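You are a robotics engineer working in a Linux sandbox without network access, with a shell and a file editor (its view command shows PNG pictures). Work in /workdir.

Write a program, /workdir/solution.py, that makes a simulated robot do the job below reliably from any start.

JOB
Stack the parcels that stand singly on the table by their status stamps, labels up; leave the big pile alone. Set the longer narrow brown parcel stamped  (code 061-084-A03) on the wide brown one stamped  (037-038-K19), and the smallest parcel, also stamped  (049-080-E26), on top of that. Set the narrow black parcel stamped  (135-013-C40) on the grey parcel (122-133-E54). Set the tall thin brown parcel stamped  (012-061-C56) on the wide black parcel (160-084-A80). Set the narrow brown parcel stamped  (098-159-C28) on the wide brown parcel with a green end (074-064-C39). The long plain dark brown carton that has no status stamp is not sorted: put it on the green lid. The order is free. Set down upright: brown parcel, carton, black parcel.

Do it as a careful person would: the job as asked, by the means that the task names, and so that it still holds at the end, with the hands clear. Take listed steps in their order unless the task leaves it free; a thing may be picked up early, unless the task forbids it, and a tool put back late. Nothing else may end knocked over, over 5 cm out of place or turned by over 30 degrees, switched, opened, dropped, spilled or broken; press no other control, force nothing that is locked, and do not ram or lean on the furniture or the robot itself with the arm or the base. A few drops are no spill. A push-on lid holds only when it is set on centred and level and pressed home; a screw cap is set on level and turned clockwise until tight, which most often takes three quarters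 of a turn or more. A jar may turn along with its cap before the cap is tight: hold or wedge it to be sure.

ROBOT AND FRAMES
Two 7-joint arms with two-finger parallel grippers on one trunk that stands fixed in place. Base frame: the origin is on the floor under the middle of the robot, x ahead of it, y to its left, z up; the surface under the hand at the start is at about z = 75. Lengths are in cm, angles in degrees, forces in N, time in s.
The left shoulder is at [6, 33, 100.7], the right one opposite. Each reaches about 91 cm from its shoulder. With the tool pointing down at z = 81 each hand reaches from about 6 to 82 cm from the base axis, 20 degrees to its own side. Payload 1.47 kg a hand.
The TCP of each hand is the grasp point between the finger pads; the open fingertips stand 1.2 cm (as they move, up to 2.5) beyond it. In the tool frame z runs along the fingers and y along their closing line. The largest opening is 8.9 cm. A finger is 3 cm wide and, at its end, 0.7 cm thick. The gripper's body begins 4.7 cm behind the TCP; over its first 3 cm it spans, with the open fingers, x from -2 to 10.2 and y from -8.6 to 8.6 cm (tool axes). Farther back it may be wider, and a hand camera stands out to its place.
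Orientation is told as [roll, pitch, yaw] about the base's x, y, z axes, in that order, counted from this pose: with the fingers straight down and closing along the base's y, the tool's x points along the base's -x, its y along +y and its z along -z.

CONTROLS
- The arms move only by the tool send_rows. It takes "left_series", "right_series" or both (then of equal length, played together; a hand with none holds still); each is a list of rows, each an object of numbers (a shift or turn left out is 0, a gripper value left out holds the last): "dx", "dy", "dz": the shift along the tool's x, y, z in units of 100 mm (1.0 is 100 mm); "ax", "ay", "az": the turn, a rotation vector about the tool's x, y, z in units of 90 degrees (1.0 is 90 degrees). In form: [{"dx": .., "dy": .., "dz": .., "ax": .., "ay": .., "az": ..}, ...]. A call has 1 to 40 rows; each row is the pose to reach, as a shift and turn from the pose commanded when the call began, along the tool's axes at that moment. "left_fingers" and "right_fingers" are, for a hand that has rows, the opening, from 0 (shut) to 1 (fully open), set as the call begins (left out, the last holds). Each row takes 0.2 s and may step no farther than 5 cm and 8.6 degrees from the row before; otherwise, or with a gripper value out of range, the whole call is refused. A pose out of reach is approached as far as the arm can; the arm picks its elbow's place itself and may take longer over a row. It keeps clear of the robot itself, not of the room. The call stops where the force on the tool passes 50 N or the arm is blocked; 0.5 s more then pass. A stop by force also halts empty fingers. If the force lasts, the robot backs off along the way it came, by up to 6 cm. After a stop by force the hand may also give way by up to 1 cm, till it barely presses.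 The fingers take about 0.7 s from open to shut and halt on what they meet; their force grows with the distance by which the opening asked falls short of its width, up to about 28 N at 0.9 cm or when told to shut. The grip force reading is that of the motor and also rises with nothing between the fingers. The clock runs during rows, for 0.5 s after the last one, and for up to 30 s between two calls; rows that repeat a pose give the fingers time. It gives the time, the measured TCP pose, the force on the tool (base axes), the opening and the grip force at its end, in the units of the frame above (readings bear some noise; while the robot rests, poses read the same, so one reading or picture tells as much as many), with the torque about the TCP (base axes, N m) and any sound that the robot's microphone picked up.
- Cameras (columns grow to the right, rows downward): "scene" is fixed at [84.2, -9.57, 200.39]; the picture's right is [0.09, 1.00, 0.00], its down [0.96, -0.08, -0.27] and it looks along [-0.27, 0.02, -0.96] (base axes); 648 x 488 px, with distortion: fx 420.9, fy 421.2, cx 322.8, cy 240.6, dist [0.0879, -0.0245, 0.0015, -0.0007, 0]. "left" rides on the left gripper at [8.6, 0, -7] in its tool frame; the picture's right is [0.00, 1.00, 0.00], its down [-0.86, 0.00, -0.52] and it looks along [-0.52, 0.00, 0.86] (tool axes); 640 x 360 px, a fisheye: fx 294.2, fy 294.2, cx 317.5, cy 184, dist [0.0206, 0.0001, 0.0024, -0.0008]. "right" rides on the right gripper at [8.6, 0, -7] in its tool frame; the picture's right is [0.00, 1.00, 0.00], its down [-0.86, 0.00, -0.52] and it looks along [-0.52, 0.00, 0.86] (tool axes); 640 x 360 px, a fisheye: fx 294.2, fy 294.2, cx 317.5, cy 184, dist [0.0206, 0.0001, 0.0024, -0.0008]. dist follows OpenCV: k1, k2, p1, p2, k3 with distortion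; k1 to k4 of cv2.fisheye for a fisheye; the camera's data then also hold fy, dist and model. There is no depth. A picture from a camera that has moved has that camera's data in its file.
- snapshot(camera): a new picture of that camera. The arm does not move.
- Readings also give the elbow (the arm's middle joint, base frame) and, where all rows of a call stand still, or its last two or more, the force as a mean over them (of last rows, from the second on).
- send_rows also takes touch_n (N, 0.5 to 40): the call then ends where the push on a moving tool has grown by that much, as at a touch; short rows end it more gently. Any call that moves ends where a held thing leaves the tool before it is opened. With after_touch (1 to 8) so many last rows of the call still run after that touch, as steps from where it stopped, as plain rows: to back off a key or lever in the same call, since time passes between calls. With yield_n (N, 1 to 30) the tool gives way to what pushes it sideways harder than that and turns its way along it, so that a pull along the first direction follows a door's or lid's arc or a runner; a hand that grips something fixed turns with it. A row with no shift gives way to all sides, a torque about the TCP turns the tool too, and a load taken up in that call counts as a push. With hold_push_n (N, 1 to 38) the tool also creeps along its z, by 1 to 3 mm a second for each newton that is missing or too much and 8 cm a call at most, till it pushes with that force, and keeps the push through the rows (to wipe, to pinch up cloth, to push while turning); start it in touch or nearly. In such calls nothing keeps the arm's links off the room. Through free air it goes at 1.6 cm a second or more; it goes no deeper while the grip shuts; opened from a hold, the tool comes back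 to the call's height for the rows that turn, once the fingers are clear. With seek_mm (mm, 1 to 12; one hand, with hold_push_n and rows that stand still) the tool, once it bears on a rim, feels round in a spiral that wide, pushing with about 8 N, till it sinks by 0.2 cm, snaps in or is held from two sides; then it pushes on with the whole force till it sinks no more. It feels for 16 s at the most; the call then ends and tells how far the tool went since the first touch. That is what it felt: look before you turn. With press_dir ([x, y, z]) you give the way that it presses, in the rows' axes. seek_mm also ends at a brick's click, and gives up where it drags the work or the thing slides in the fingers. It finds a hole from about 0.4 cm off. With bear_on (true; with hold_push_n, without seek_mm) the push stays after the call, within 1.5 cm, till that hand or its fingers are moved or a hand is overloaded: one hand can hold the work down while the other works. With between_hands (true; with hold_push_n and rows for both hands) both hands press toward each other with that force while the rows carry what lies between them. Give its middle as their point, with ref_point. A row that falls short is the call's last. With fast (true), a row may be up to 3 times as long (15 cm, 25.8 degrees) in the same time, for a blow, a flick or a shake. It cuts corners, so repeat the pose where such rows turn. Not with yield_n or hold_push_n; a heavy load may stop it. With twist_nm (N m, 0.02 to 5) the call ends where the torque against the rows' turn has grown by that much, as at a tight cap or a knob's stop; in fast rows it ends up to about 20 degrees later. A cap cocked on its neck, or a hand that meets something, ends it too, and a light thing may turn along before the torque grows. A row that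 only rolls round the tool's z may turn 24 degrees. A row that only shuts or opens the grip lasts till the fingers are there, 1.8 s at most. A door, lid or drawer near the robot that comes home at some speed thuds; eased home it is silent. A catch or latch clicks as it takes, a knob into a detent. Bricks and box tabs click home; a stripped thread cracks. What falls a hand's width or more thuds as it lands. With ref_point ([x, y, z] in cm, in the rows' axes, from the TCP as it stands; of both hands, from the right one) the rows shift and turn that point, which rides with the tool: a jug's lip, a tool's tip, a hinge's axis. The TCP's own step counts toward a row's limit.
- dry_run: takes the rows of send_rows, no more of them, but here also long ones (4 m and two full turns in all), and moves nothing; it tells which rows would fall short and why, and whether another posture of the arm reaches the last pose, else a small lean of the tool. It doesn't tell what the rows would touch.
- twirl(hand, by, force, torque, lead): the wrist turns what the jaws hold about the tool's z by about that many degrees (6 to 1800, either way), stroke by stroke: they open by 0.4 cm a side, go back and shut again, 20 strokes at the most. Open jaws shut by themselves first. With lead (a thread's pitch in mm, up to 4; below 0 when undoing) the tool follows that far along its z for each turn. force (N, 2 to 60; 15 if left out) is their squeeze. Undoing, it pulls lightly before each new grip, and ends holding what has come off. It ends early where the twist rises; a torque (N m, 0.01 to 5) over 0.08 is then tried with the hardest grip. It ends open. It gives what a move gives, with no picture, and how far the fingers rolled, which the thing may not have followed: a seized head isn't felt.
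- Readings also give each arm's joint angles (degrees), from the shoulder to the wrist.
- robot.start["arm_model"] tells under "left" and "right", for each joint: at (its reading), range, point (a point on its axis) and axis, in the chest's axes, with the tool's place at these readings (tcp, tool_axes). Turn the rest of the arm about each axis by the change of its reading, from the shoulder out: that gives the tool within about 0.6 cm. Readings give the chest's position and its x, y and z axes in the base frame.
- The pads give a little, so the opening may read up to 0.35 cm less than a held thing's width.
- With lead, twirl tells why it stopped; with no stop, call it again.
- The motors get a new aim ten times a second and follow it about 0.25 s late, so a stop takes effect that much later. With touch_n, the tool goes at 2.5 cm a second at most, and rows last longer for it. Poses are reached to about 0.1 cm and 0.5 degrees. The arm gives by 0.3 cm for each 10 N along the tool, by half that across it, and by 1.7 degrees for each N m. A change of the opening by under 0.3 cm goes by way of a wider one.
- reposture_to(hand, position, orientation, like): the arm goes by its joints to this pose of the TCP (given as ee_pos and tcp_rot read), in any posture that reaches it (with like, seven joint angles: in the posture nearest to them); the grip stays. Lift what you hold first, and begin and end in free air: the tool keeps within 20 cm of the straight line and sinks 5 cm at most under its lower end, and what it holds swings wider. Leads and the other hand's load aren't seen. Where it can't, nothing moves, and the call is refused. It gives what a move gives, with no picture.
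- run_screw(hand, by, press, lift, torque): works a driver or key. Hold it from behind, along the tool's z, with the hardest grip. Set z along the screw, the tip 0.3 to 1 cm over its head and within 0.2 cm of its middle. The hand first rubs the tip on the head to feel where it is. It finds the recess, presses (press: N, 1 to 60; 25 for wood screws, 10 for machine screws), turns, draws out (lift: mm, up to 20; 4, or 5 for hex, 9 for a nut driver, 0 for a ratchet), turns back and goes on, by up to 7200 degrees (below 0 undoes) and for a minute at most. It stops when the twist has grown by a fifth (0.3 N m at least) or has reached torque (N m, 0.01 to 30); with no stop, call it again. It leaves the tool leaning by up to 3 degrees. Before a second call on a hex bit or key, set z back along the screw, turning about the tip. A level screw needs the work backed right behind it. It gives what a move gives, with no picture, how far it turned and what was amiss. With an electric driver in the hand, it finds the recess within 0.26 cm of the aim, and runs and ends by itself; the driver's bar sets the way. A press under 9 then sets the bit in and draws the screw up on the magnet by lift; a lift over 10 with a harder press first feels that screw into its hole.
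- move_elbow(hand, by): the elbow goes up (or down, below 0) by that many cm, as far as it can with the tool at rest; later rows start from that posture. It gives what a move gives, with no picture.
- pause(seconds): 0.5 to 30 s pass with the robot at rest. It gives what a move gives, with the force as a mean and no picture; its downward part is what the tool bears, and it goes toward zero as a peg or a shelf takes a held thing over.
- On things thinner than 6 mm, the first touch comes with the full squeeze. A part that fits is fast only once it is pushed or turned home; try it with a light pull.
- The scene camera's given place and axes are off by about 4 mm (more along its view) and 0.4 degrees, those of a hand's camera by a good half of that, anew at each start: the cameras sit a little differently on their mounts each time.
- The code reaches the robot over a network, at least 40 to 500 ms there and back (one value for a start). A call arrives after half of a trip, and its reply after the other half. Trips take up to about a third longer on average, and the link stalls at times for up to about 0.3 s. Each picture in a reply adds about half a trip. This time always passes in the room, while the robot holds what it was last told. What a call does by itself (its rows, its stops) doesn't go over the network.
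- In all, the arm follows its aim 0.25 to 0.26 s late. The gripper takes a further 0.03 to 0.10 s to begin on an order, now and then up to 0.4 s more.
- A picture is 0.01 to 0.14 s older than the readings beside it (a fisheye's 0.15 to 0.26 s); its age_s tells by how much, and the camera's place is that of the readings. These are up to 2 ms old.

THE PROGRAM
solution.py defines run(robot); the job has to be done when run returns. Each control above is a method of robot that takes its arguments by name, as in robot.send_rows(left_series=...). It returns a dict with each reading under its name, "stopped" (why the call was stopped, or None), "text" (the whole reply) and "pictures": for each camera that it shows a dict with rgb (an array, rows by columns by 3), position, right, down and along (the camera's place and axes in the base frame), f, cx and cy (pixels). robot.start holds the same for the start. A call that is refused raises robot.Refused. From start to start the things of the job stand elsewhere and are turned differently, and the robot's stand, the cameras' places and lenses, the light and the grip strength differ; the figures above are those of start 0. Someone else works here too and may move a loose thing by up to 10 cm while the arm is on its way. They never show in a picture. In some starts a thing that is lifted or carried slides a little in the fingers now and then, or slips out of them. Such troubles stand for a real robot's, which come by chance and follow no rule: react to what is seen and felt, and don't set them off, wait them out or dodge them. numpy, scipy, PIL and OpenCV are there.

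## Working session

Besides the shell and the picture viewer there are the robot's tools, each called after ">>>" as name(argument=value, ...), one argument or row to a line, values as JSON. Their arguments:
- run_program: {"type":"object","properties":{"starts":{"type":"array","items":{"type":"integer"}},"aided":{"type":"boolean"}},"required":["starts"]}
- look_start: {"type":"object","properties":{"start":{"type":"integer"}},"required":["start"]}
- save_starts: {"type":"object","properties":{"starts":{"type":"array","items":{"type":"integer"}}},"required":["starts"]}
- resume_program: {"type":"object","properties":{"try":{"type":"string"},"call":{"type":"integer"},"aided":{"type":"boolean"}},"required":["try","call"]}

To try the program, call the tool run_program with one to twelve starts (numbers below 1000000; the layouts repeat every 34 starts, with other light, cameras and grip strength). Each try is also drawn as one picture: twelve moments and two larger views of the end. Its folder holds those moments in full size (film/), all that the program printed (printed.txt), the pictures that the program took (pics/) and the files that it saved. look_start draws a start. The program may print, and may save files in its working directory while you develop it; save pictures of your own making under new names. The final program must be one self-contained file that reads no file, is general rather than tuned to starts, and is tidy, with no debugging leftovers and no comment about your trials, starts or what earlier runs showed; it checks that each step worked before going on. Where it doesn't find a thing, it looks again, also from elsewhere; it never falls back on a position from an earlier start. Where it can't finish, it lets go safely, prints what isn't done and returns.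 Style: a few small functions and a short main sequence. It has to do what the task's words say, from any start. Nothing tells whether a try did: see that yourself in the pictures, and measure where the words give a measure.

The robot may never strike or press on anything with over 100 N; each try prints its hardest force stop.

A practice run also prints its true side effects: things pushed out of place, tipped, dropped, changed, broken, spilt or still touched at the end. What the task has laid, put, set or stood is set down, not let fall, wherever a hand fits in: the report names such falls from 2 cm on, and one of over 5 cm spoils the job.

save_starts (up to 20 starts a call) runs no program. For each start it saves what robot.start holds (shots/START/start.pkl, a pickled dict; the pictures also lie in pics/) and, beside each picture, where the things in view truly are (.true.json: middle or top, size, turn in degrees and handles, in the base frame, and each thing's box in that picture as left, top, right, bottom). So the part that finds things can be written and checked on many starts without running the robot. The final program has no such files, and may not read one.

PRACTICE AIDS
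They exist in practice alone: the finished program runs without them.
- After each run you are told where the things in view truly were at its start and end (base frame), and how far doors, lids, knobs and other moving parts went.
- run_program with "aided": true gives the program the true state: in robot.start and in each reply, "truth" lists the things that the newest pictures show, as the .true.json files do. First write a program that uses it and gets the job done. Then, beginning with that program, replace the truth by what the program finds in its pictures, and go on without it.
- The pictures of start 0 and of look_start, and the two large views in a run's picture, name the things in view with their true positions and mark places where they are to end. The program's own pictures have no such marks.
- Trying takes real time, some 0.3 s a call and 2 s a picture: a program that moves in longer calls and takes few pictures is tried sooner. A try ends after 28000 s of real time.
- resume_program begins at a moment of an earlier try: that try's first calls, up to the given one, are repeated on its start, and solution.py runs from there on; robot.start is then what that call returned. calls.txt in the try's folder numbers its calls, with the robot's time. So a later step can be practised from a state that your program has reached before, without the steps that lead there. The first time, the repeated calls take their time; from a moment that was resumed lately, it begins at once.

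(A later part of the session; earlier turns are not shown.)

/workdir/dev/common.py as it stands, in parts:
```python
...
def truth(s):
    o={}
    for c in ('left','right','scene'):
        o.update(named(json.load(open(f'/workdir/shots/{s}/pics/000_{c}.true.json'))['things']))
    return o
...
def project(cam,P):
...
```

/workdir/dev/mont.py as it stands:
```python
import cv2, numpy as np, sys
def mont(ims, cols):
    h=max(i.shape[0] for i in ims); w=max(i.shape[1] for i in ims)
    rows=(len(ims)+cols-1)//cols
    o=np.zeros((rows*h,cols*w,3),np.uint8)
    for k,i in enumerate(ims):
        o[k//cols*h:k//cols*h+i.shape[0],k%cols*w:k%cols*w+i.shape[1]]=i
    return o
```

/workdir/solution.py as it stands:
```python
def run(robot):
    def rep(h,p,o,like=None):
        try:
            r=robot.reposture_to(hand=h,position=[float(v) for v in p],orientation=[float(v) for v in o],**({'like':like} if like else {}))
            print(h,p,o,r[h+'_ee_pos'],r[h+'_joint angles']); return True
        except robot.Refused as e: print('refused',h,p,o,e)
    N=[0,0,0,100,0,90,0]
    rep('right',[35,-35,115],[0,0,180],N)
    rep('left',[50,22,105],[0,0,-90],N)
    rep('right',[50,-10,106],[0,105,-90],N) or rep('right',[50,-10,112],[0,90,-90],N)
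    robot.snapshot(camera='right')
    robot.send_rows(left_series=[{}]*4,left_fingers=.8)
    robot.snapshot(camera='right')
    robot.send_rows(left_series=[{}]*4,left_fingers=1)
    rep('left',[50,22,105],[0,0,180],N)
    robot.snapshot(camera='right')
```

>>> run_program(
  starts=[4],
  aided=true,
)

```text
start 4: the program ran to its end; ended at 18 s after 9 calls; force stops 0; side effects: none; picture: runs/005_start4/film.png
truly, at the start (base frame, cm): parcel middle [49.3, -18.0, 78.7], turned 0.0 degrees; parcel middle [77.9, -4.0, 79.0], turned 173.0 degrees; parcel middle [31.4, 15.5, 79.0], turned -139.0 degrees; small carton middle [31.2, -55.3, 78.7], turned -175.0 degrees; storage bin lid middle [79.3, -43.4, 75.8], turned -84.0 degrees; parcel middle [30.1, -24.8, 79.5], turned 58.0 degrees; parcel middle [49.3, -33.7, 79.8], turned 82.0 degrees; parcel middle [28.2, -6.2, 82.2], turned 169.0 degrees; parcel middle [51.4, 2.5, 80.0], turned -108.0 degrees; parcel middle [33.0, 33.0, 78.7], turned 4.0 degrees; parcel middle [52.3, 22.0, 79.4], turned 0.0 degrees
truly, at the end (base frame, cm): parcel middle [49.3, -18.0, 78.7], turned 0.0 degrees; parcel middle [77.9, -4.0, 79.0], turned 173.0 degrees; parcel middle [31.4, 15.5, 79.0], turned -139.0 degrees; small carton middle [31.2, -55.3, 78.7], turned -175.0 degrees; storage bin lid middle [79.3, -43.4, 75.8], turned -84.0 degrees; parcel middle [30.1, -24.8, 79.5], turned 58.0 degrees; parcel middle [49.3, -33.7, 79.8], turned 82.0 degrees; parcel middle [28.2, -6.2, 82.2], turned 169.0 degrees; parcel middle [51.4, 2.5, 80.0], turned -108.0 degrees; parcel middle [33.0, 33.0, 78.7], turned 4.0 degrees; parcel middle [52.3, 22.0, 79.4], turned 0.0 degrees
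right [35, -35, 115] [0, 0, 180] [34.99, -34.98, 114.95] [-1.0, -33.2, -1.8, 116.7, -1.0, 96.6, -2.8]
left [50, 22, 105] [0, 0, -90] [50.02, 22.02, 104.97] [-78.8, -34.4, 72.6, 106.8, 32.7, 85.8, 77.9]
right [50, -10, 106] [0, 105, -90] [49.96, -10.03, 106.07] [-75.0, 81.0, 91.3, 132.7, 39.6, 38.0, -119.4]
left [50, 22, 105] [0, 0, 180] [50.02, 21.99, 104.98] [7.8, -5.0, 5.8, 108.9, 0.7, 76.2, 13.5]
```

```bash
cd /workdir; cat >> dev/common.py <<'E'
def load(f):
    c=json.load(open(f[:-4]+'.json')); c={k:(np.array(v) if isinstance(v,list) else v) for k,v in c.items()}; c['rgb']=cv2.imread(f)[...,::-1].copy(); return c
E
python3 - <<'E'
import sys,glob,json; sys.path.insert(0,'dev')
from mont import *; from common import *
fs=sorted(glob.glob('runs/005_start4/pics/*.png'))[3:6]
ims=[]
for f in fs:
    c=load(f); ppc=20
    u,v=np.meshgrid(np.arange(-15,15,1/ppc),np.arange(30,-4,-1/ppc))
    uv=project(c,np.stack([50+u,22+0*u,105+v],-1)).astype(np.float32)
    i=cv2.remap(c['rgb'],uv[...,0],uv[...,1],cv2.INTER_CUBIC)[...,::-1]; i=(255*(i/255)**.6).astype(np.uint8).copy()
    for k in range(-14,15,2):
        for m in range(-4,30,2): cv2.circle(i,(int((k+15)*ppc),int((30-m)*ppc)),1+(k==0 or m==0),(0,0,255),-1)
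    ims.append(i)
cv2.imwrite('dev/a.png',mont(ims,3))
E
```

```text
(no output)
```

View /workdir/dev/a.png

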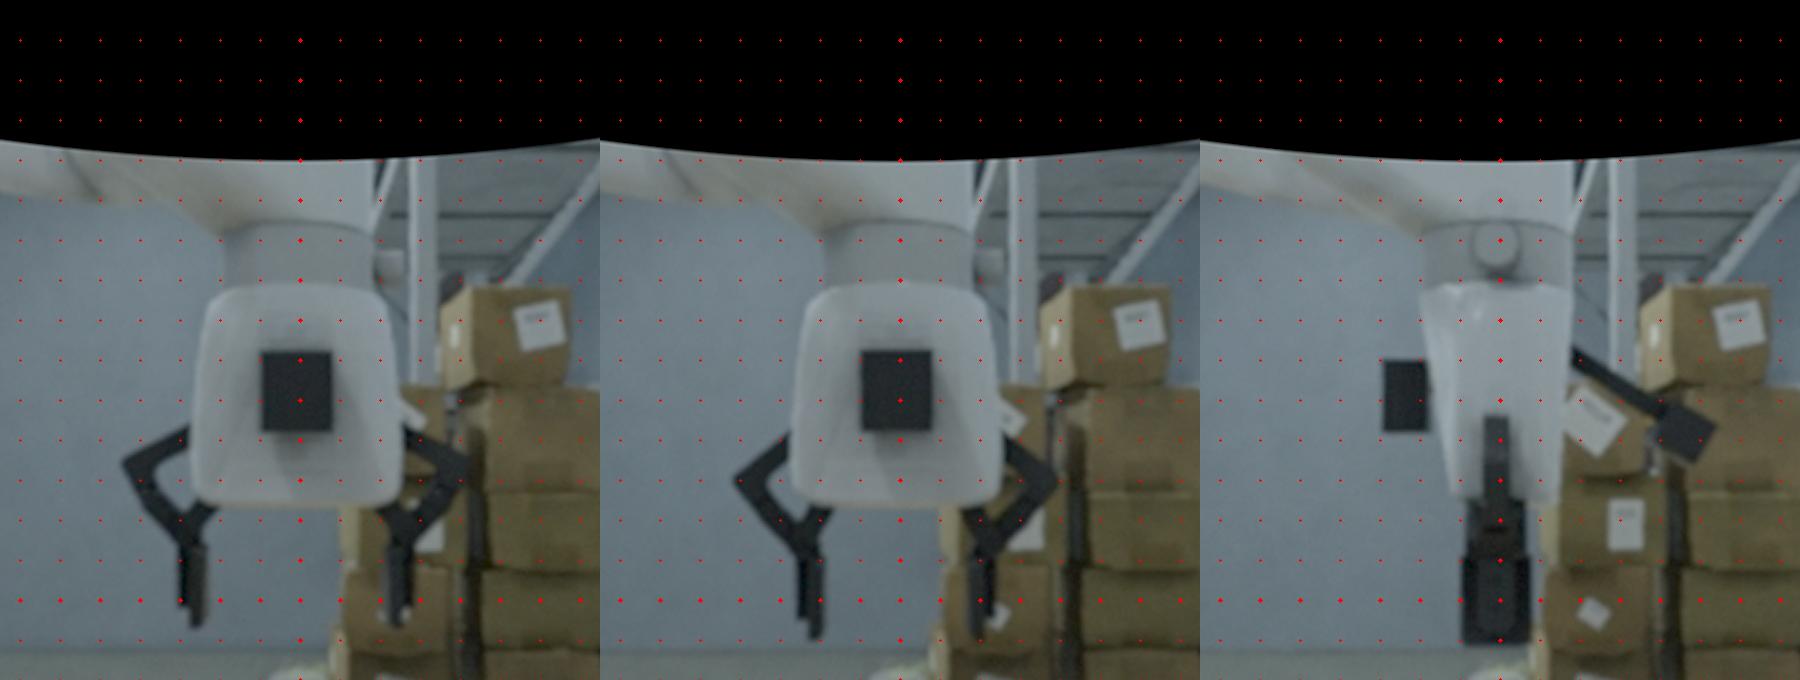

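```bash
cd /workdir; mkdir -p src; cat > src/a_geom.py <<'E'
import itertools
from collections import namedtuple

import cv2
import numpy as np
from scipy.optimize import minimize
from scipy.spatial.transform import Rotation

TABLE = 75.0
SIZE = {'A03': (15, 7.2, 7.5), 'K19': (16.5, 10.6, 8), 'E26': (13, 6.8, 8), 'carton': (17, 7, 7.5), 'lid': (35.2, 27.2, 1.7),
        'C40': (15, 7.4, 9), 'E54': (15, 11, 9.7), 'C56': (15, 7, 14.5), 'A80': (18.5, 11, 10), 'C28': (14.5, 7.2, 7.5), 'C39': (16, 11, 8.9)}
SIZE = {k: np.array(v, float) for k, v in SIZE.items()}
GOES_ON = {'A03': 'K19', 'E26': 'A03', 'carton': 'lid', 'C28': 'C39', 'C56': 'A80', 'C40': 'E54'}
X, Y, Z = np.eye(3)


def spin(axis, degrees):
    return cv2.Rodrigues(np.radians(degrees) * axis)[0]


def frame(position, rotation=np.eye(3)):
    pose = np.eye(4)
    pose[:3, :3], pose[:3, 3] = rotation, position
    return pose


def apply(pose, points):
    return points @ pose[:3, :3].T + pose[:3, 3]


def raised(pose, by):
    return frame(by * Z) @ pose


def bearing(vector):
    return np.degrees(np.arctan2(vector[1], vector[0]))


def wrap(degrees, period=360):
    return (degrees + period / 2) % period - period / 2


def upright(name, x, y, yaw, floor=TABLE):
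    return frame([x, y, floor + SIZE[name][2] / 2], spin(Z, yaw))


def top_of(name, pose):
    return pose[2, 3] + abs(pose[2, :3]) @ SIZE[name] / 2


def distance(points, name, pose):
    """Signed distance from each point to the thing's box."""
    beyond = abs((points - pose[:3, 3]) @ pose[:3, :3]) - SIZE[name] / 2
    return np.linalg.norm(np.maximum(beyond, 0), axis=-1) + np.minimum(beyond.max(-1), 0)
E
cat > src/c_plan.py <<'E'


SHOULDER = {'left': np.array([6, 33, 100.7]), 'right': np.array([6, -33, 100.7])}
WRIST_BACK, WRIST_ASIDE = 24.7, 7.6
NEAREST, FARTHEST = 21.0, 63.9
CAMERA_AHEAD = np.diag([1., -1, -1])
FINGERS = np.array([(x, s * 5.2, z, .7) for s in (-1, 1) for x in (-.8, .8) for z in (.9, -.8, -2.5)]
                   + [(0, s * y, z, .9) for s in (-1, 1) for y, z in ((5.8, -4), (6.8, -5.4), (7.7, -6.8))])
PALM = np.array([(x * s, y, z, r) for s in (-1, 1) for y in np.linspace(-4.5, 4.5, 5)
                 for x, z, r in ((1.7, -5.2, .5), (1.8, -8, 1), (2.4, -13, 1.2))]
                + [(-5.2, y, z, .6) for y in (-1.2, 1.2) for z in (-9, -11.5)]
                + [(9.2, 0, -8.5, 2.2)] + [(0, 0, z, 4.5) for z in (-19, -24, -29)])
HAND = np.vstack([FINGERS, PALM])
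Plan = namedtuple('Plan', 'cost hand grip goal')


def wrist(hand, tool):
    back = tool[:3, 3] - WRIST_BACK * tool[:3, 2]
    aside = SHOULDER[hand] - back
    aside -= tool[:3, 2] * (aside @ tool[:3, 2])
    return back + WRIST_ASIDE * aside / np.linalg.norm(aside)


def stretch(hand, tool):
    return np.linalg.norm(wrist(hand, tool) - SHOULDER[hand])


def twist(hand, tool):
    """How far the camera's side is turned away from the direction in which the arm reaches."""
    back = tool[:3, 3] - WRIST_BACK * tool[:3, 2]
    return wrap(bearing(tool[:3, 1]) + 90 - bearing(back - SHOULDER[hand]))


def room(hand, tool, things):
    """The least gap between the hand or forearm and the things."""
    joint = wrist(hand, tool)
    arm = [(*(joint + share * (SHOULDER[hand] + 8 * Z - joint)), 6.5) for share in np.linspace(0, .7, 8)]
    balls = np.vstack([np.c_[apply(tool, HAND[:, :3]), HAND[:, 3]], arm])
    gaps = [(distance(balls[:, :3], name, pose) - balls[:, 3]).min() for name, pose in things.items()]
    return min(gaps + [(balls[:, 2] - balls[:, 3]).min() - TABLE])


def effort(hand, tool, things, headroom):
    """The cost of having the tool here; infinite where it can't be."""
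    spans = [stretch(hand, raised(tool, by)) for by in (0, headroom)]
    turned = abs(twist(hand, tool))
    if min(spans) < NEAREST or max(spans) > FARTHEST or turned > 165:
        return np.inf
    gap = room(hand, tool, things)
    if gap < .2:
        return np.inf
    return (3 * max(0, 1.8 - gap) ** 2 + (turned / 130) ** 3 + .5 * max(0, max(spans) - 62)
            + .1 * max(0, 30 - min(spans)))


def grips(name):
    """Ways to hold a thing across its width, as (cost, the tool's pose in the thing's frame)."""
    length, _, height = SIZE[name]
    for lean, back in itertools.product((0, 12, 24, 33, 40, 46, 52), (-3, -1.5, 0, 1.5, 3, 4, 5)):
        for depth in (3.4, 2.8, 2.2, 1.7, 1.3, .9, .6):
            grip = frame([-back, 0, height / 2 - depth], spin(Y, -lean) @ CAMERA_AHEAD)
            gap = (distance(apply(grip, PALM[:, :3]), name, np.eye(4)) - PALM[:, 3]).min()
            if gap > .45 and abs(back) < length / 2 - 2:
                yield (lean / 30) ** 2 + (back / 2.2) ** 2 + .5 * (3.4 - depth) ** 2 / 2, grip
                break


def seats(name, hand, things):
    """Poses of a thing on its base, as (cost, pose): best in the middle and in line with it."""
    base = GOES_ON[name]
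    middle, yaw = things[base][:3, 3], bearing(things[base][:3, 0])
    outward = bearing(middle - SHOULDER[hand])
    give = 3 if base == 'lid' else 1
    for heading in [yaw, yaw + 180] + [outward + by for by in range(-40, 41, 10)]:
        askew = abs(np.sin(np.radians(heading - yaw)))
        for nearer in (0, 1, 2):
            x, y, _ = middle - give * nearer * spin(Z, outward) @ X
            cost = nearer ** 2 + (askew > .01) * .3 + askew * (8 if base in GOES_ON else 2.5) / give
            yield cost, upright(name, x, y, heading, top_of(base, things[base]))


def plans(name, things, goals=seats):
    """The ways to move a thing, cheapest first."""
    others = {other: pose for other, pose in things.items() if other != name}
    headroom = 11 if name in GOES_ON.values() else 3
    found = []
    for hand in SHOULDER:
        places = sorted(goals(name, hand, things), key=lambda seat: seat[0])
        for grip_cost, grip in grips(name):
            ends = [frame([0, 0, 0], spin(Z, end)) for end in (0, 180)]
            picks = [(effort(hand, things[name] @ end @ grip, others, 10), end) for end in ends]
            if min(cost for cost, _ in picks) == np.inf:
                continue
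            best, goal = np.inf, None
            for cost, place in places:
                if cost < best:
                    cost += effort(hand, place @ grip, others, headroom)
                    if cost < best:
                        best, goal = cost, place
            found += [Plan(grip_cost + cost + best, hand, end @ grip, goal @ end)
                      for cost, end in picks if cost + best < np.inf]
    return sorted(found, key=lambda plan: plan.cost)
E
cat > dev/plantest.py <<'E'
import sys,time; sys.path.insert(0,'/workdir/dev')
import common
exec(open('src/a_geom.py').read()+open('src/c_plan.py').read())
def world(s):
    return {n:upright(n,*t['centre'][:2],t['yaw']+(90 if n=='lid' else 0)) for n,t in common.truth(s).items()}
def desc(n,p,w):
    lean=np.degrees(np.arccos(-p.grip[2,2])); o={k:v for k,v in w.items() if k!=n}
    b=w[GOES_ON[n]]
    return '%s c%.1f %s lean%.0f back%.1f d%.1f tw%.0f>%.0f room%.1f/%.1f st%.0f/%.1f off%.1f ask%.0f'%(n,p.cost,p.hand[0],lean,-p.grip[0,3]*np.sign(p.grip[0,0]),SIZE[n][2]/2-p.grip[2,3],twist(p.hand,w[n]@p.grip),twist(p.hand,p.goal@p.grip),room(p.hand,w[n]@p.grip,o),room(p.hand,p.goal@p.grip,o),stretch(p.hand,w[n]@p.grip),stretch(p.hand,p.goal@p.grip),np.linalg.norm((p.goal-b)[:2,3]),wrap(bearing(p.goal[:3,0])-bearing(b[:3,0]),180))
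if __name__=='__main__':
  for s in range(20):
    w=world(s); t=time.time(); print('--',s)
    for n in GOES_ON:
        P=plans(n,w)
        if not P: print('   ',n,'NONE'); b=GOES_ON[n]; w[n]=upright(n,*w[b][:2,3],0,top_of(b,w[b])); continue
        p=P[0]
        if n in('A03','E26','carton') or p.cost>2.5: print('   ',desc(n,p,w))
        w[n]=p.goal
  print(time.time()-t)
E
python3 dev/plantest.py
```

```text
-- 0
    A03 c4.3 r lean33 back0.0 d2.2 tw-19>24 room1.3/3.4 st27/61.5 off0.0 ask-17
    E26 c3.5 r lean33 back0.0 d2.2 tw13>24 room1.2/4.2 st34/62.6 off0.0 ask0
    carton c3.1 r lean24 back0.0 d2.8 tw-162>-6 room2.3/2.9 st25/56.7 off0.0 ask-0
    C40 c2.8 r lean12 back0.0 d3.4 tw159>68 room3.9/3.9 st24/38.4 off0.0 ask-0
-- 1
    A03 c3.8 r lean33 back-0.0 d2.2 tw47>24 room2.3/3.4 st34/60.0 off0.0 ask-48
    E26 c1.9 r lean33 back-0.0 d2.2 tw-25>24 room1.5/4.2 st38/61.1 off0.0 ask0
    carton c8.3 r lean46 back1.5 d1.3 tw147>0 room2.4/4.3 st41/63.9 off3.0 ask-57
-- 2
    A03 c10.5 r lean40 back5.0 d3.4 tw-43>57 room0.9/2.2 st23/58.3 off0.0 ask0
    E26 c3.2 r lean33 back1.5 d2.2 tw-72>53 room3.9/4.2 st38/63.1 off0.0 ask0
    carton c0.7 r lean12 back0.0 d3.4 tw45>-13 room2.4/2.4 st25/59.7 off0.0 ask-0
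-- 3
    A03 c4.3 r lean40 back1.5 d1.7 tw128>-1 room3.9/3.9 st55/61.3 off0.0 ask-0
    E26 c4.0 r lean40 back1.5 d1.7 tw-118>-1 room4.4/4.6 st54/62.1 off0.0 ask-0
    carton c5.5 r lean33 back-0.0 d2.2 tw-121>0 room3.4/3.4 st23/62.6 off3.0 ask76
-- 4
    A03 c6.3 r lean24 back4.0 d2.8 tw-27>-35 room1.0/2.9 st26/58.9 off0.0 ask0
    E26 c1.6 r lean33 back0.0 d2.2 tw-28>-35 room2.3/4.2 st36/60.7 off0.0 ask0
    carton c0.9 r lean12 back0.0 d3.4 tw54>15 room2.4/2.4 st23/61.7 off0.0 ask-0
    C40 c2.7 r lean12 back0.0 d3.4 tw-147>90 room3.9/3.9 st23/37.9 off0.0 ask0
-- 5
    A03 c10.5 l lean33 back5.0 d3.4 tw42>-22 room0.7/2.2 st47/61.0 off0.0 ask-0
    E26 NONE
    carton NONE
-- 6
    A03 c0.9 l lean24 back-0.0 d2.8 tw56>-39 room2.9/2.9 st48/59.8 off0.0 ask0
    E26 c3.2 l lean24 back0.0 d2.8 tw-162>-39 room1.4/3.7 st31/61.3 off0.0 ask0
    carton c12.5 r lean33 back-3.0 d2.2 tw2>12 room0.4/3.4 st23/61.9 off3.0 ask-74
-- 7
    A03 c4.5 l lean33 back1.5 d2.2 tw-61>-12 room2.6/3.4 st56/60.2 off0.0 ask57
    E26 c2.8 l lean33 back1.5 d2.2 tw-55>-12 room3.9/4.2 st23/61.3 off0.0 ask0
    carton c1.9 r lean24 back1.5 d2.8 tw118>-4 room1.8/2.9 st34/61.2 off0.0 ask0
-- 8
    A03 c5.8 l lean24 back3.0 d2.8 tw56>-24 room1.1/2.9 st54/61.5 off0.0 ask7
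    E26 c6.2 r lean33 back-0.0 d2.2 tw-74>-47 room1.9/4.0 st49/61.5 off0.0 ask30
    carton c3.2 r lean33 back1.5 d2.2 tw112>-16 room3.4/3.4 st30/62.9 off0.0 ask-0
-- 9
    A03 c9.3 r lean40 back1.5 d1.7 tw-12>-25 room0.5/3.9 st29/61.9 off0.0 ask7
    E26 c3.7 r lean40 back1.5 d1.7 tw-36>-25 room3.9/4.6 st29/62.8 off0.0 ask0
    carton c11.1 r lean40 back3.0 d1.7 tw131>0 room3.9/3.9 st41/63.9 off6.0 ask-35
-- 10
    A03 c8.0 l lean33 back1.5 d2.2 tw62>36 room0.6/3.4 st44/60.8 off0.0 ask-28
    E26 c3.7 l lean33 back1.5 d2.2 tw-144>36 room2.4/4.2 st35/62.0 off0.0 ask0
    carton c4.6 r lean24 back4.0 d2.8 tw104>18 room1.8/2.9 st30/59.3 off0.0 ask-0
-- 11
    A03 c11.4 r lean52 back1.5 d0.9 tw-35>13 room0.8/4.7 st39/62.8 off0.0 ask-59
    E26 c10.8 r lean52 back-0.0 d0.9 tw77>0 room0.9/5.4 st42/63.4 off1.0 ask-10
    carton c5.9 r lean33 back1.5 d2.2 tw40>0 room1.7/3.4 st22/63.7 off3.0 ask84
-- 12
    A03 c3.3 l lean24 back-0.0 d2.8 tw67>23 room2.7/2.9 st42/60.2 off0.0 ask-50
    E26 c2.4 l lean24 back1.5 d2.8 tw-105>23 room1.7/3.7 st23/60.3 off0.0 ask0
    carton c2.8 r lean24 back-0.0 d2.8 tw122>11 room2.9/2.9 st25/61.7 off0.0 ask-30
    C28 NONE
-- 13
    A03 c15.7 l lean52 back0.0 d0.9 tw-82>13 room0.5/4.7 st57/62.9 off2.0 ask-20
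    E26 NONE
    carton NONE
-- 14
    A03 c4.7 l lean33 back0.0 d2.2 tw72>-0 room3.4/3.4 st46/60.6 off0.0 ask84
    E26 c4.4 l lean33 back-1.5 d2.2 tw142>-0 room2.3/4.2 st28/63.2 off0.0 ask0
    carton NONE
-- 15
    A03 c6.1 l lean40 back1.5 d1.7 tw102>-13 room1.4/3.9 st58/62.3 off0.0 ask27
    E26 NONE
    carton c3.4 r lean33 back1.5 d2.2 tw89>2 room3.4/3.4 st31/62.1 off3.0 ask-0
-- 16
    A03 c5.5 l lean33 back1.5 d2.2 tw-33>0 room2.4/3.4 st42/61.7 off0.0 ask-81
    E26 c4.0 l lean33 back1.5 d2.2 tw54>-0 room1.4/4.2 st22/62.7 off0.0 ask0
    carton c3.2 r lean33 back0.0 d2.2 tw-150>-8 room2.6/3.4 st32/62.3 off0.0 ask0
-- 17
    A03 c3.7 r lean33 back-0.0 d2.2 tw-21>24 room3.4/3.4 st34/60.2 off0.0 ask-47
    E26 c1.8 r lean33 back-0.0 d2.2 tw-80>24 room3.9/4.2 st41/61.3 off0.0 ask0
    carton c5.5 r lean33 back1.5 d2.2 tw158>-0 room3.4/3.4 st30/63.0 off0.0 ask76
    C40 c2.6 r lean12 back-0.0 d3.4 tw152>25 room3.9/3.9 st22/41.1 off0.0 ask0
-- 18
    A03 c8.6 r lean40 back1.5 d1.7 tw-70>13 room0.9/3.9 st44/62.5 off0.0 ask-40
    E26 c3.8 r lean40 back3.0 d3.4 tw-64>13 room2.7/3.1 st31/61.6 off0.0 ask0
    carton c5.2 r lean40 back1.5 d1.7 tw-105>19 room3.9/3.9 st26/62.6 off3.0 ask-0
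-- 19
    A03 c15.8 r lean52 back-0.0 d0.9 tw102>-13 room0.5/4.7 st43/62.7 off2.0 ask24
    E26 c5.6 l lean46 back3.0 d3.4 tw-143>46 room2.7/3.1 st43/61.5 off0.0 ask0
    carton c5.4 r lean33 back1.5 d2.2 tw133>0 room3.4/3.4 st21/62.8 off0.0 ask-73
1.0975918769836426
```

```bash
cd /workdir; cat > src/c_plan.py <<'E'


SHOULDER = {'left': np.array([6, 33, 100.7]), 'right': np.array([6, -33, 100.7])}
WRIST_BACK, WRIST_ASIDE = 24.7, 7.6
NEAREST, FARTHEST = 18.0, 63.9
CAMERA_AHEAD = np.diag([1., -1, -1])
FINGERS = np.array([(x, s * 5.2, z, .7) for s in (-1, 1) for x in (-.8, .8) for z in (.9, -.8, -2.5)]
                   + [(0, s * y, z, .9) for s in (-1, 1) for y, z in ((5.8, -4), (6.8, -5.4), (7.7, -6.8))])
PALM = np.array([(x, y, -5.2, .5) for x in np.linspace(-1.7, 1.7, 5) for y in np.linspace(-4.5, 4.5, 5)]
                + [(s * x, y, z, 1.1) for s in (-1, 1) for y in (-4, 0, 4) for x, z in ((1.8, -8), (2.5, -13))]
                + [(-5.2, y, z, .6) for y in (-1.2, 1.2) for z in (-9, -11.5)]
                + [(9.2, 0, -8.5, 2.2)] + [(0, 0, z, 4.5) for z in (-19, -24, -29)])
HAND = np.vstack([FINGERS, PALM])
ENDS = [frame([0, 0, 0], spin(Z, by)) for by in (0, 180)]
Plan = namedtuple('Plan', 'cost name hand grip goal base')


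def wrist(hand, tool):
    back = tool[:3, 3] - WRIST_BACK * tool[:3, 2]
    aside = SHOULDER[hand] - back
    aside -= tool[:3, 2] * (aside @ tool[:3, 2])
    return back + WRIST_ASIDE * aside / np.linalg.norm(aside)


def stretch(hand, tool):
    return np.linalg.norm(wrist(hand, tool) - SHOULDER[hand])


def azimuth(hand, tool):
    return bearing(tool[:3, 3] - WRIST_BACK * tool[:3, 2] - SHOULDER[hand])


def twist(hand, tool):
    """How far the camera's side of the hand is turned from the direction in which the arm reaches."""
    return wrap(bearing(tool[:3, 1]) + 90 - azimuth(hand, tool))


def arm_balls(hand, tool):
    joint = wrist(hand, tool)
    arm = [(*(joint + share * (SHOULDER[hand] + 8 * Z - joint)), 6.5) for share in np.linspace(0, .7, 8)]
    return np.vstack([np.c_[apply(tool, HAND[:, :3]), HAND[:, 3]], arm])


def room(balls, things):
    """The least gap between the balls (x, y, z, radius) and the things."""
    return min((distance(balls[:, :3], name, pose) - balls[:, 3]).min() for name, pose in things.items())


def without(things, *names):
    return {name: pose for name, pose in things.items() if name not in names}


def effort(hand, tool, things, headroom=3):
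    """The cost of having the tool here; infinite where it can't be."""
    spans = [stretch(hand, raised(tool, by)) for by in (0, headroom)]
    turned = abs(twist(hand, tool))
    if min(spans) < NEAREST or max(spans) > FARTHEST or turned > 165:
        return np.inf
    gap = room(arm_balls(hand, tool), things)
    if gap < .2:
        return np.inf
    return (3 * max(0, 2 - gap) ** 2 + (turned / 130) ** 3 + .5 * max(0, max(spans) - 62)
            + .04 * max(0, 28 - min(spans)) ** 2)


def grips(name):
    """Ways to hold a thing across its width, as (cost, the tool's pose in the thing's frame)."""
    length, _, height = SIZE[name]
    for lean, back in itertools.product((-22, -11, 0, 12, 24, 33, 40, 46, 52), (-3, -1.5, 0, 1.5, 3, 4, 5)):
        fitting = []
        for depth in (3.4, 2.8, 2.2, 1.7, 1.3, .9, .6):
            grip = frame([-back, 0, height / 2 - depth], spin(Y, -lean) @ CAMERA_AHEAD)
            gap = (distance(apply(grip, PALM[:, :3]), name, np.eye(4)) - PALM[:, 3]).min()
            if gap > .45 and abs(back) < length / 2 - 2 and (not fitting or depth == 1.3):
                fitting.append(((lean / 30) ** 2 + (back / 2.2) ** 2 + (3.4 - depth) ** 2 / 4, grip))
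        yield from fitting


def seats(name, hand, things):
    """Poses of a thing on its base, as (cost, pose): best in the middle and in line with it."""
    base = GOES_ON[name]
    middle, yaw = things[base][:3, 3], bearing(things[base][:3, 0])
    outward = bearing(middle - SHOULDER[hand])
    give = 3 if base == 'lid' else 1
    for heading in [yaw, yaw + 180] + [outward + by for by in range(-40, 41, 10)]:
        askew = abs(np.sin(np.radians(heading - yaw)))
        for nearer in (0, 1, 2):
            x, y, _ = middle - give * nearer * spin(Z, outward) @ X
            cost = nearer ** 2 + (askew > .01) * .3 + askew * (8 if base in GOES_ON else 2.5) / give
            yield cost, upright(name, x, y, heading, top_of(base, things[base]))


def best_goal(hand, grip, goals, things, headroom):
    """The cheapest of the goals, (cost, pose) in rising order, for a thing that is held so."""
    best, chosen = np.inf, None
    for cost, goal in goals:
        if cost >= best:
            break
        cost += effort(hand, goal @ grip, things, headroom)
        if cost < best:
            best, chosen = cost, goal
    return best, chosen


def cheapest(options):
    return sorted((option for option in options if option[0] < np.inf), key=lambda option: option[0])


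def outline(name):
    length, width, height = SIZE[name] / 2
    return np.array([(x, y, z) for x in np.linspace(-length, length, 7) for y in (-width, 0, width)
                     for z in (-height, 0, height)])


def free_spots(name, things):
    """Poses on the bare table, among the other things but clear of them."""
    area = cv2.convexHull(np.float32([pose[:2, 3] for pose in things.values()]))
    for x, y in itertools.product(range(30, 85, 5), range(-60, 61, 5)):
        if cv2.pointPolygonTest(area, (x, y), True) > 0:
            for yaw in range(0, 180, 30):
                spot = upright(name, x, y, yaw)
                points = apply(spot, outline(name))
                if room(np.c_[points, np.zeros(len(points))], without(things, name)) > 2.5:
                    yield spot


def plans(name, things):
    """The ways to move a thing, cheapest first: onto its base, or to a spot where it can be taken better."""
    others = without(things, name)
    headroom = 11 if name in GOES_ON.values() else 3
    takes, sets, found = [], [], []
    for hand in SHOULDER:
        goals = cheapest(seats(name, hand, things))
        for cost, grip in grips(name):
            to_set, goal = best_goal(hand, grip, goals, others, headroom)
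            sets.append((cost + to_set, hand, grip))
            for end in ENDS:
                to_take = cost + effort(hand, things[name] @ end @ grip, others, 10)
                takes.append((to_take, hand, grip, end))
                if goal is not None:
                    found.append(Plan(to_take + to_set, name, hand, end @ grip, goal @ end, GOES_ON[name]))
    if min((plan.cost for plan in found), default=np.inf) > 7 and cheapest(sets):
        sets = cheapest(sets)[:5]
        onward = [(min(cost + effort(hand, spot @ end @ grip, others, 10) for cost, hand, grip in sets for end in ENDS), spot)
                  for spot in free_spots(name, things)]
        goals = cheapest((cost + np.linalg.norm((spot - things[name])[:2, 3]) / 40, spot @ end) for cost, spot in onward for end in ENDS)
        for to_take, hand, grip, end in cheapest(takes)[:8]:
            to_set, goal = best_goal(hand, grip, goals, others, 10)
            if goal is not None:
                found.append(Plan(3 + to_take + to_set, name, hand, end @ grip, goal @ end, None))
    return cheapest(found)
E
cat > dev/plantest.py <<'E'
import sys,time; sys.path.insert(0,'/workdir/dev')
import common
exec(open('src/a_geom.py').read()+open('src/c_plan.py').read())
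def world(s):
    return {n:upright(n,*t['centre'][:2],t['yaw']+(90 if n=='lid' else 0)) for n,t in common.truth(s).items()}
def desc(n,p,w):
    lean=np.degrees(np.arcsin(p.grip[2,0])); o={k:v for k,v in w.items() if k!=n}
    b=w[GOES_ON[n]]
    return '%s %s c%.1f %s lean%.0f back%.1f d%.1f tw%.0f>%.0f room%.1f/%.1f st%.0f/%.1f off%.1f ask%.0f'%(n,p.base,p.cost,p.hand[0],lean,-p.grip[0,3]*np.sign(p.grip[0,0]),SIZE[n][2]/2-p.grip[2,3],twist(p.hand,w[n]@p.grip),twist(p.hand,p.goal@p.grip),room(arm_balls(p.hand,w[n]@p.grip),o),room(arm_balls(p.hand,p.goal@p.grip),o),stretch(p.hand,w[n]@p.grip),stretch(p.hand,p.goal@p.grip),np.linalg.norm((p.goal-b)[:2,3]),wrap(bearing(p.goal[:3,0])-bearing(b[:3,0]),180))
if __name__=='__main__':
  for s in range(20):
    w=world(s); t=time.time(); print('--',s)
    for n in GOES_ON:
      for k in range(3):
        P=plans(n,w)
        if not P: print('   ',n,'NONE'); b=GOES_ON[n]; w[n]=upright(n,*w[b][:2,3],0,top_of(b,w[b])); break
        p=P[0]
        if p.cost>5 or k: print('   ',desc(n,p,w))
        w[n]=p.goal
        if p.base: break
  print(time.time()-t)
E
time python3 dev/plantest.py
```

```text
-- 0
-- 1
    carton lid c8.3 r lean46 back1.5 d1.3 tw147>0 room2.4/4.3 st41/63.9 off3.0 ask-57
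-- 2
    A03 K19 c9.9 r lean24 back1.5 d1.3 tw-33>23 room0.7/4.4 st30/61.4 off0.0 ask-24
-- 3
    carton lid c5.4 r lean40 back1.5 d1.7 tw-127>0 room5.5/3.9 st25/62.4 off0.0 ask76
-- 4
    A03 K19 c5.9 r lean-22 back-3.0 d1.3 tw-15>146 room1.6/4.4 st51/60.5 off0.0 ask0
-- 5
    A03 None c9.6 r lean0 back-1.5 d1.3 tw-26>-39 room1.6/2.3 st60/38.6 off55.0 ask0
    A03 K19 c3.9 l lean40 back1.5 d1.7 tw30>-21 room3.8/3.9 st51/62.4 off0.0 ask-0
    E26 None c8.8 r lean0 back1.5 d3.4 tw-75>-22 room2.9/2.1 st57/27.6 off59.5 ask30
    E26 A03 c4.0 l lean40 back1.5 d1.7 tw73>-21 room2.9/4.6 st48/63.2 off0.0 ask0
    carton None c8.1 r lean0 back-0.0 d3.4 tw-12>63 room15.8/9.4 st27/31.6 off49.2 ask-24
    carton lid c4.8 r lean33 back1.5 d2.2 tw85>0 room18.0/3.4 st27/62.7 off3.0 ask-76
-- 6
    carton None c8.3 r lean-11 back-1.5 d1.3 tw1>7 room1.8/5.5 st39/46.7 off42.0 ask-54
    carton lid c2.7 r lean33 back0.0 d2.2 tw11>12 room3.3/3.4 st28/62.0 off0.0 ask-74
-- 7
-- 8
    E26 A03 c6.9 l lean33 back-0.0 d2.2 tw27>-33 room1.9/4.0 st18/62.3 off1.0 ask0
-- 9
    A03 None c9.1 r lean0 back-1.5 d1.3 tw-8>-7 room1.9/7.3 st46/58.6 off22.3 ask11
    A03 K19 c4.2 r lean40 back1.5 d1.7 tw-10>-25 room2.8/3.9 st42/61.9 off0.0 ask7
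    carton lid c11.1 r lean40 back3.0 d1.7 tw131>0 room13.6/3.9 st41/63.9 off6.0 ask-35
-- 10
    A03 K19 c8.4 l lean24 back1.5 d1.3 tw59>12 room1.1/4.4 st45/61.2 off1.0 ask-48
-- 11
    A03 K19 c12.8 r lean52 back1.5 d0.9 tw-35>13 room0.8/4.7 st39/62.8 off0.0 ask-59
    E26 None c8.5 r lean0 back-0.0 d3.4 tw58>-21 room3.6/3.4 st50/54.4 off46.8 ask-1
    E26 A03 c5.3 r lean46 back3.0 d2.2 tw-31>13 room2.0/4.2 st38/62.9 off0.0 ask0
    carton lid c6.8 r lean33 back1.5 d2.2 tw40>0 room1.7/3.4 st22/63.7 off3.0 ask84
-- 12
-- 13
    A03 None c10.9 r lean0 back-0.0 d3.4 tw51>12 room2.8/7.4 st48/49.4 off34.9 ask19
    A03 K19 c7.8 l lean52 back1.5 d0.9 tw88>0 room2.8/4.7 st61/63.2 off0.0 ask-30
    E26 None c9.7 r lean0 back0.0 d3.4 tw74>9 room4.0/2.5 st55/55.8 off28.1 ask49
    E26 A03 c5.6 l lean52 back3.0 d2.2 tw84>-0 room2.5/4.2 st60/61.8 off0.0 ask0
    carton None c6.4 r lean-11 back0.0 d3.4 tw16>11 room4.4/6.5 st25/54.2 off34.0 ask30
    carton lid c2.0 r lean33 back1.5 d2.2 tw16>-0 room4.8/3.4 st36/61.6 off0.0 ask-0
-- 14
    carton None c8.4 r lean-22 back0.0 d2.8 tw10>2 room16.3/4.7 st25/51.5 off36.4 ask-50
    carton lid c3.7 r lean33 back0.0 d2.2 tw3>12 room3.7/3.4 st29/62.6 off3.0 ask-39
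-- 15
    A03 K19 c6.5 l lean40 back1.5 d1.3 tw102>-13 room1.7/4.3 st58/62.4 off0.0 ask27
    E26 None c7.9 r lean0 back-0.0 d3.4 tw-62>-27 room2.0/3.9 st59/53.3 off35.7 ask22
    E26 A03 c3.9 l lean40 back1.5 d1.7 tw46>-13 room2.5/4.6 st46/63.1 off0.0 ask0
-- 16
    A03 K19 c5.5 l lean33 back1.5 d2.2 tw-33>0 room2.4/3.4 st42/61.7 off0.0 ask-81
-- 17
    carton lid c5.4 r lean33 back0.0 d2.2 tw157>-12 room7.5/3.4 st28/61.7 off3.0 ask66
-- 18
    A03 K19 c8.9 r lean40 back1.5 d1.3 tw-70>0 room1.1/4.3 st44/62.3 off0.0 ask-50
    carton lid c5.0 r lean40 back1.5 d1.7 tw-105>19 room9.2/3.9 st26/62.6 off3.0 ask-0
-- 19
    A03 None c7.0 l lean0 back0.0 d3.4 tw-28>41 room1.8/3.7 st53/57.7 off34.5 ask8
    A03 K19 c3.6 l lean40 back1.5 d1.7 tw54>14 room2.1/3.9 st46/61.8 off0.0 ask-0
    carton lid c6.0 r lean40 back1.5 d1.7 tw136>25 room11.9/3.9 st23/61.9 off0.0 ask-53
3.600649833679199
real	1m9.038s
user	1m8.644s
sys	0m0.152s
```

```bash
cd /workdir; cat > src/d_move.py <<'E'


DOWN = np.diag([-1., 1, -1])
SIDE = {'left': 1, 'right': -1}
TRAVEL = 112.0


class Setback(Exception):
    """A step did not go as planned; the hand is empty and clear."""


def between(start, end, share):
    turn = Rotation.from_matrix(start[:3, :3].T @ end[:3, :3]).as_rotvec()
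    return frame(start[:3, 3] + share * (end[:3, 3] - start[:3, 3]),
                 start[:3, :3] @ Rotation.from_rotvec(share * turn).as_matrix())


def apart(one, other):
    """The distance and the angle between two poses."""
    step = np.linalg.inv(one) @ other
    return np.linalg.norm(step[:3, 3]), np.degrees(Rotation.from_matrix(step[:3, :3]).magnitude())


def as_rows(start, poses):
    steps = [np.linalg.inv(start) @ pose for pose in poses]
    return [dict(zip(('dx', 'dy', 'dz', 'ax', 'ay', 'az'),
                     map(float, [*step[:3, 3] / 10, *Rotation.from_matrix(step[:3, :3]).as_rotvec(degrees=True) / 90])))
            for step in steps]


def paced(path, step):
    """Poses along a path, at most step cm and twice that in degrees apart, starting and ending gently."""
    marks = np.cumsum([0] + [max(far / step, angle / (2 * step), 1e-6) for far, angle in map(apart, path, path[1:])])
    count = int(np.ceil(marks[-1])) + 2
    speeds = np.minimum(1, np.minimum(np.arange(1, count + 1), np.arange(count, 0, -1)) / 2)
    places = np.interp(np.cumsum(speeds) / speeds.sum() * marks[-1], marks, np.arange(len(path)))
    return [between(path[int(k)], path[min(int(k) + 1, len(path) - 1)], k % 1) for k in places]


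class Arms:
    def __init__(self, robot):
        self.robot, self.now, self.parked = robot, robot.start, set()

    def tool(self, hand):
        turn = Rotation.from_euler('xyz', self.now[hand + '_tcp_rot'], degrees=True).as_matrix()
        return frame(self.now[hand + '_ee_pos'], turn @ DOWN)

    def gap(self, hand):
        return self.now[hand + '_finger_gap']

    def follow(self, hand, *path, step=3.5, **options):
        """Moves the tool through the poses; tells whether it came to the end without a stop."""
        poses = paced([self.tool(hand), *path], step)
        self.parked.discard(hand)
        for part in np.array_split(np.array(poses), (len(poses) + 39) // 40):
            self.now = self.robot.send_rows(**{hand + '_series': as_rows(self.tool(hand), part)}, **options)
            log('follow', self, hand, part[-1])
            if self.now['stopped']:
                return False
        return apart(self.tool(hand), path[-1])[0] < 1

    def reaches(self, hand, path):
        reply = self.robot.dry_run(**{hand + '_series': as_rows(self.tool(hand), path)})
        print('dry', reply['text'])
        return 'fall short' not in reply['text']

    def fingers(self, hand, opening):
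        self.now = self.robot.send_rows(**{hand + '_series': [{}] * 4, hand + '_fingers': opening})
        log('fingers', self, hand, self.tool(hand))

    def rise(self, hand):
        """Up to the travelling height, drawing in where the arm is too stretched for that."""
        tool = self.tool(hand)
        if tool[2, 3] < TRAVEL - 1:
            self.follow(hand, *[within_reach(hand, raised(tool, by)) for by in np.linspace(0, TRAVEL - tool[2, 3], 8)[1:]])

    def swing(self, hand, tool):
        """Takes the empty hand to a pose high over the table, elbow up."""
        self.rise(hand)
        self.parked.discard(hand)
        like = [-SIDE[hand] * azimuth(hand, tool), -15, 0, 110, 0, 80, SIDE[hand] * twist(hand, tool)]
        try:
            self.now = self.robot.reposture_to(
                hand=hand, position=tool[:3, 3].tolist(), like=[float(angle) for angle in like],
                orientation=Rotation.from_matrix(tool[:3, :3] @ DOWN).as_euler('xyz', degrees=True).tolist())
        except self.robot.Refused as e:
            print('refused', e)
            return False
        log('swing', self, hand, tool); print('   like', np.round(like))
        return apart(self.tool(hand), tool)[0] < 1

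    def park(self, hand):
        """Out of the way of the other arm and of the scene camera's view."""
        for heading in (65, 35):
            turn = spin(Z, SIDE[hand] * heading)
            if hand not in self.parked and self.swing(hand, frame(SHOULDER[hand] + turn @ [27, 0, 15], turn @ CAMERA_AHEAD)):
                self.parked.add(hand)


def within_reach(hand, tool):
    inward = -spin(Z, azimuth(hand, tool)) @ X
    while stretch(hand, tool) > FARTHEST:
        tool = frame(.2 * inward) @ tool
    return tool


def carry_path(plan, start, goal, things):
    """Tool poses from the lift to just over the goal, with the load level and clear of all things."""
    first, last = start @ plan.grip, goal @ plan.grip
    turn = (twist(plan.hand, last) - twist(plan.hand, first)
            + wrap(azimuth(plan.hand, last) - azimuth(plan.hand, first)))
    ways = []
    for begin, end in ((0, 1), (.2, .7), (0, .5), (.5, 1)):
        poses = [frame(start[:3, 3] + share * (goal - start)[:3, 3],
                       spin(Z, turn * np.clip((share - begin) / (end - begin), 0, 1)) @ start[:3, :3])
                 for share in np.linspace(0, 1, 21)]
        height = max(start[2, 3], goal[2, 3]) + 3
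        while not all(clear(plan, raised(pose, height - pose[2, 3]), things) for pose in poses):
            height += 1
        tools = [raised(pose, height - pose[2, 3]) @ plan.grip for pose in poses]
        spans = [stretch(plan.hand, tool) for tool in tools]
        ways.append((height + max(0, 26 - min(spans)) + 3 * max(0, max(spans) - FARTHEST), tools))
    return [within_reach(plan.hand, tool) for tool in cheapest(ways)[0][1]] + [raised(last, 3)]


def clear(plan, pose, things):
    load = apply(pose, outline(plan.name))
    balls = np.vstack([np.c_[load, np.full(len(load), 2.)], arm_balls(plan.hand, pose @ plan.grip)])
    return room(balls, without(things, plan.name)) > .9
E
cat > src/e_aided.py <<'E'


def log(tag, arms, hand, want):
    r = arms.now
    print('%s t%.0f %s' % (tag, r['time'], hand[0]), r[hand + '_ee_pos'], 'err %.2f %.1f' % apart(arms.tool(hand), want), 'F', r.get(hand + '_mean force', r[hand + '_wrist_force']), r[hand + '_ft_torque'],
          'gap', r[hand + '_finger_gap'], r[hand + '_grip_force'], 'q', np.round(r[hand + '_joint angles']).astype(int).tolist(), 'elb', r[hand + '_elbow'][2], r['stopped'] or '',
          [l for l in r['text'].split('\n') if 'sound' in l or 'hear' in l])


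TRUE = {}
def look(arms, things, *cameras, quiet=()):
    for camera in cameras:
        reply = arms.robot.snapshot(camera=camera) if camera != 'start' else arms.robot.start
        SHOTS.append(reply['truth'])
        for t in reply['truth']:
            for name, size in SIZE.items():
                if np.allclose(sorted(size[:2]) + [size[2]], sorted(t['size'][:2]) + [t['size'][2]], atol=.06):
                    pose = frame(t['centre'], spin(Z, t['yaw'] + 90 * (name == 'lid')))
                    if name in things and name not in quiet and (apart(pose, things[name])[0] > .4 or t['tilt'] > 1):
                        print('  CHANGED', name, np.round(things[name][:3, 3], 1), round(bearing(things[name][:3, 0])), t)
                    things[name], TRUE[name] = pose, t
SHOTS = []

def inhand(arms, things, plan, tag):
    look(arms, things, plan.hand, quiet=[plan.name])
    g = np.linalg.inv(things[plan.name]) @ arms.tool(plan.hand)
    print('  inhand', tag, np.round(g[:3, 3] - plan.grip[:3, 3], 2), 'tilt', TRUE[plan.name]['tilt'], TRUE[plan.name]['foot_top_z'])


def shift(arms, things, plan):
    hand, name = plan.hand, plan.name
    start = things[name]
    print('PLAN', name, plan.base, hand, 'cost %.1f lean %.0f' % (plan.cost, np.degrees(np.arcsin(plan.grip[2, 0]))), np.round(plan.grip[:3, 3], 1))
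    arms.park('left' if hand == 'right' else 'right')
    tool = start @ plan.grip
    if not arms.swing(hand, within_reach(hand, raised(tool, TRAVEL - tool[2, 3]))):
        return False
    arms.follow(hand, raised(tool, 11))
    look(arms, things, hand)
    if apart(things[name], start)[0] > 1:
        return True
    if not arms.reaches(hand, [tool] + carry_path(plan, start, plan.goal, things) + [plan.goal @ plan.grip]):
        return False
    depth = SIZE[name][2] / 2 - plan.grip[2, 3]
    arms.follow(hand, raised(tool, depth + 3.5))
    look(arms, things, hand)
    if apart(things[name], start)[0] > 1:
        return True
    if not arms.follow(hand, tool, step=.5, touch_n=6):
        return True
    arms.fingers(hand, 0)
    inhand(arms, things, plan, 'shut')
    path = carry_path(plan, start, plan.goal, things)
    ok = arms.follow(hand, path[0], step=2)
    inhand(arms, things, plan, 'lifted')
    look(arms, things, 'scene', quiet=[name])
    ok = ok and arms.follow(hand, *path[1:], step=2.5)
    inhand(arms, things, plan, 'carried')
    look(arms, things, 'scene', quiet=[name])
    if ok:
        arms.follow(hand, raised(plan.goal @ plan.grip, -1.5), step=.2, touch_n=4)
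        inhand(arms, things, plan, 'set')
    arms.fingers(hand, 1)
    arms.follow(hand, within_reach(hand, raised(arms.tool(hand), depth + 6)), step=2)
    look(arms, things, hand, quiet=[name])
    print('  RESULT', name, np.round((things[name] - plan.goal)[:3, 3], 2), TRUE[name])
    return True


def done(name, things):
    base = GOES_ON[name]
    return abs(things[name][2, 3] - SIZE[name][2] / 2 - top_of(base, things[base])) < .7 and np.linalg.norm((things[name] - things[base])[:2, 3]) < (9 if base == 'lid' else 4)


def run(robot):
    import json
    arms, things = Arms(robot), {}
    look(arms, things, 'start')
    for hand in SIDE:
        arms.park(hand)
    look(arms, things, 'scene')
    for _ in range(14):
        left = [name for name in GOES_ON if not done(name, things)]
        if not left or any(TRUE[n]['tilt'] > 20 for n in left):
            break
        for plan in plans(left[0], things)[:5]:
            if shift(arms, things, plan):
                break
    for hand in SIDE:
        arms.park(hand)
    look(arms, things, 'scene')
    json.dump(SHOTS, open('truths.json', 'w'))
    print('left', [name for name in GOES_ON if not done(name, things)])
E
cat src/a_geom.py src/c_plan.py src/d_move.py src/e_aided.py > solution.py; python3 -c "import solution"
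```

```text
(no output)
```

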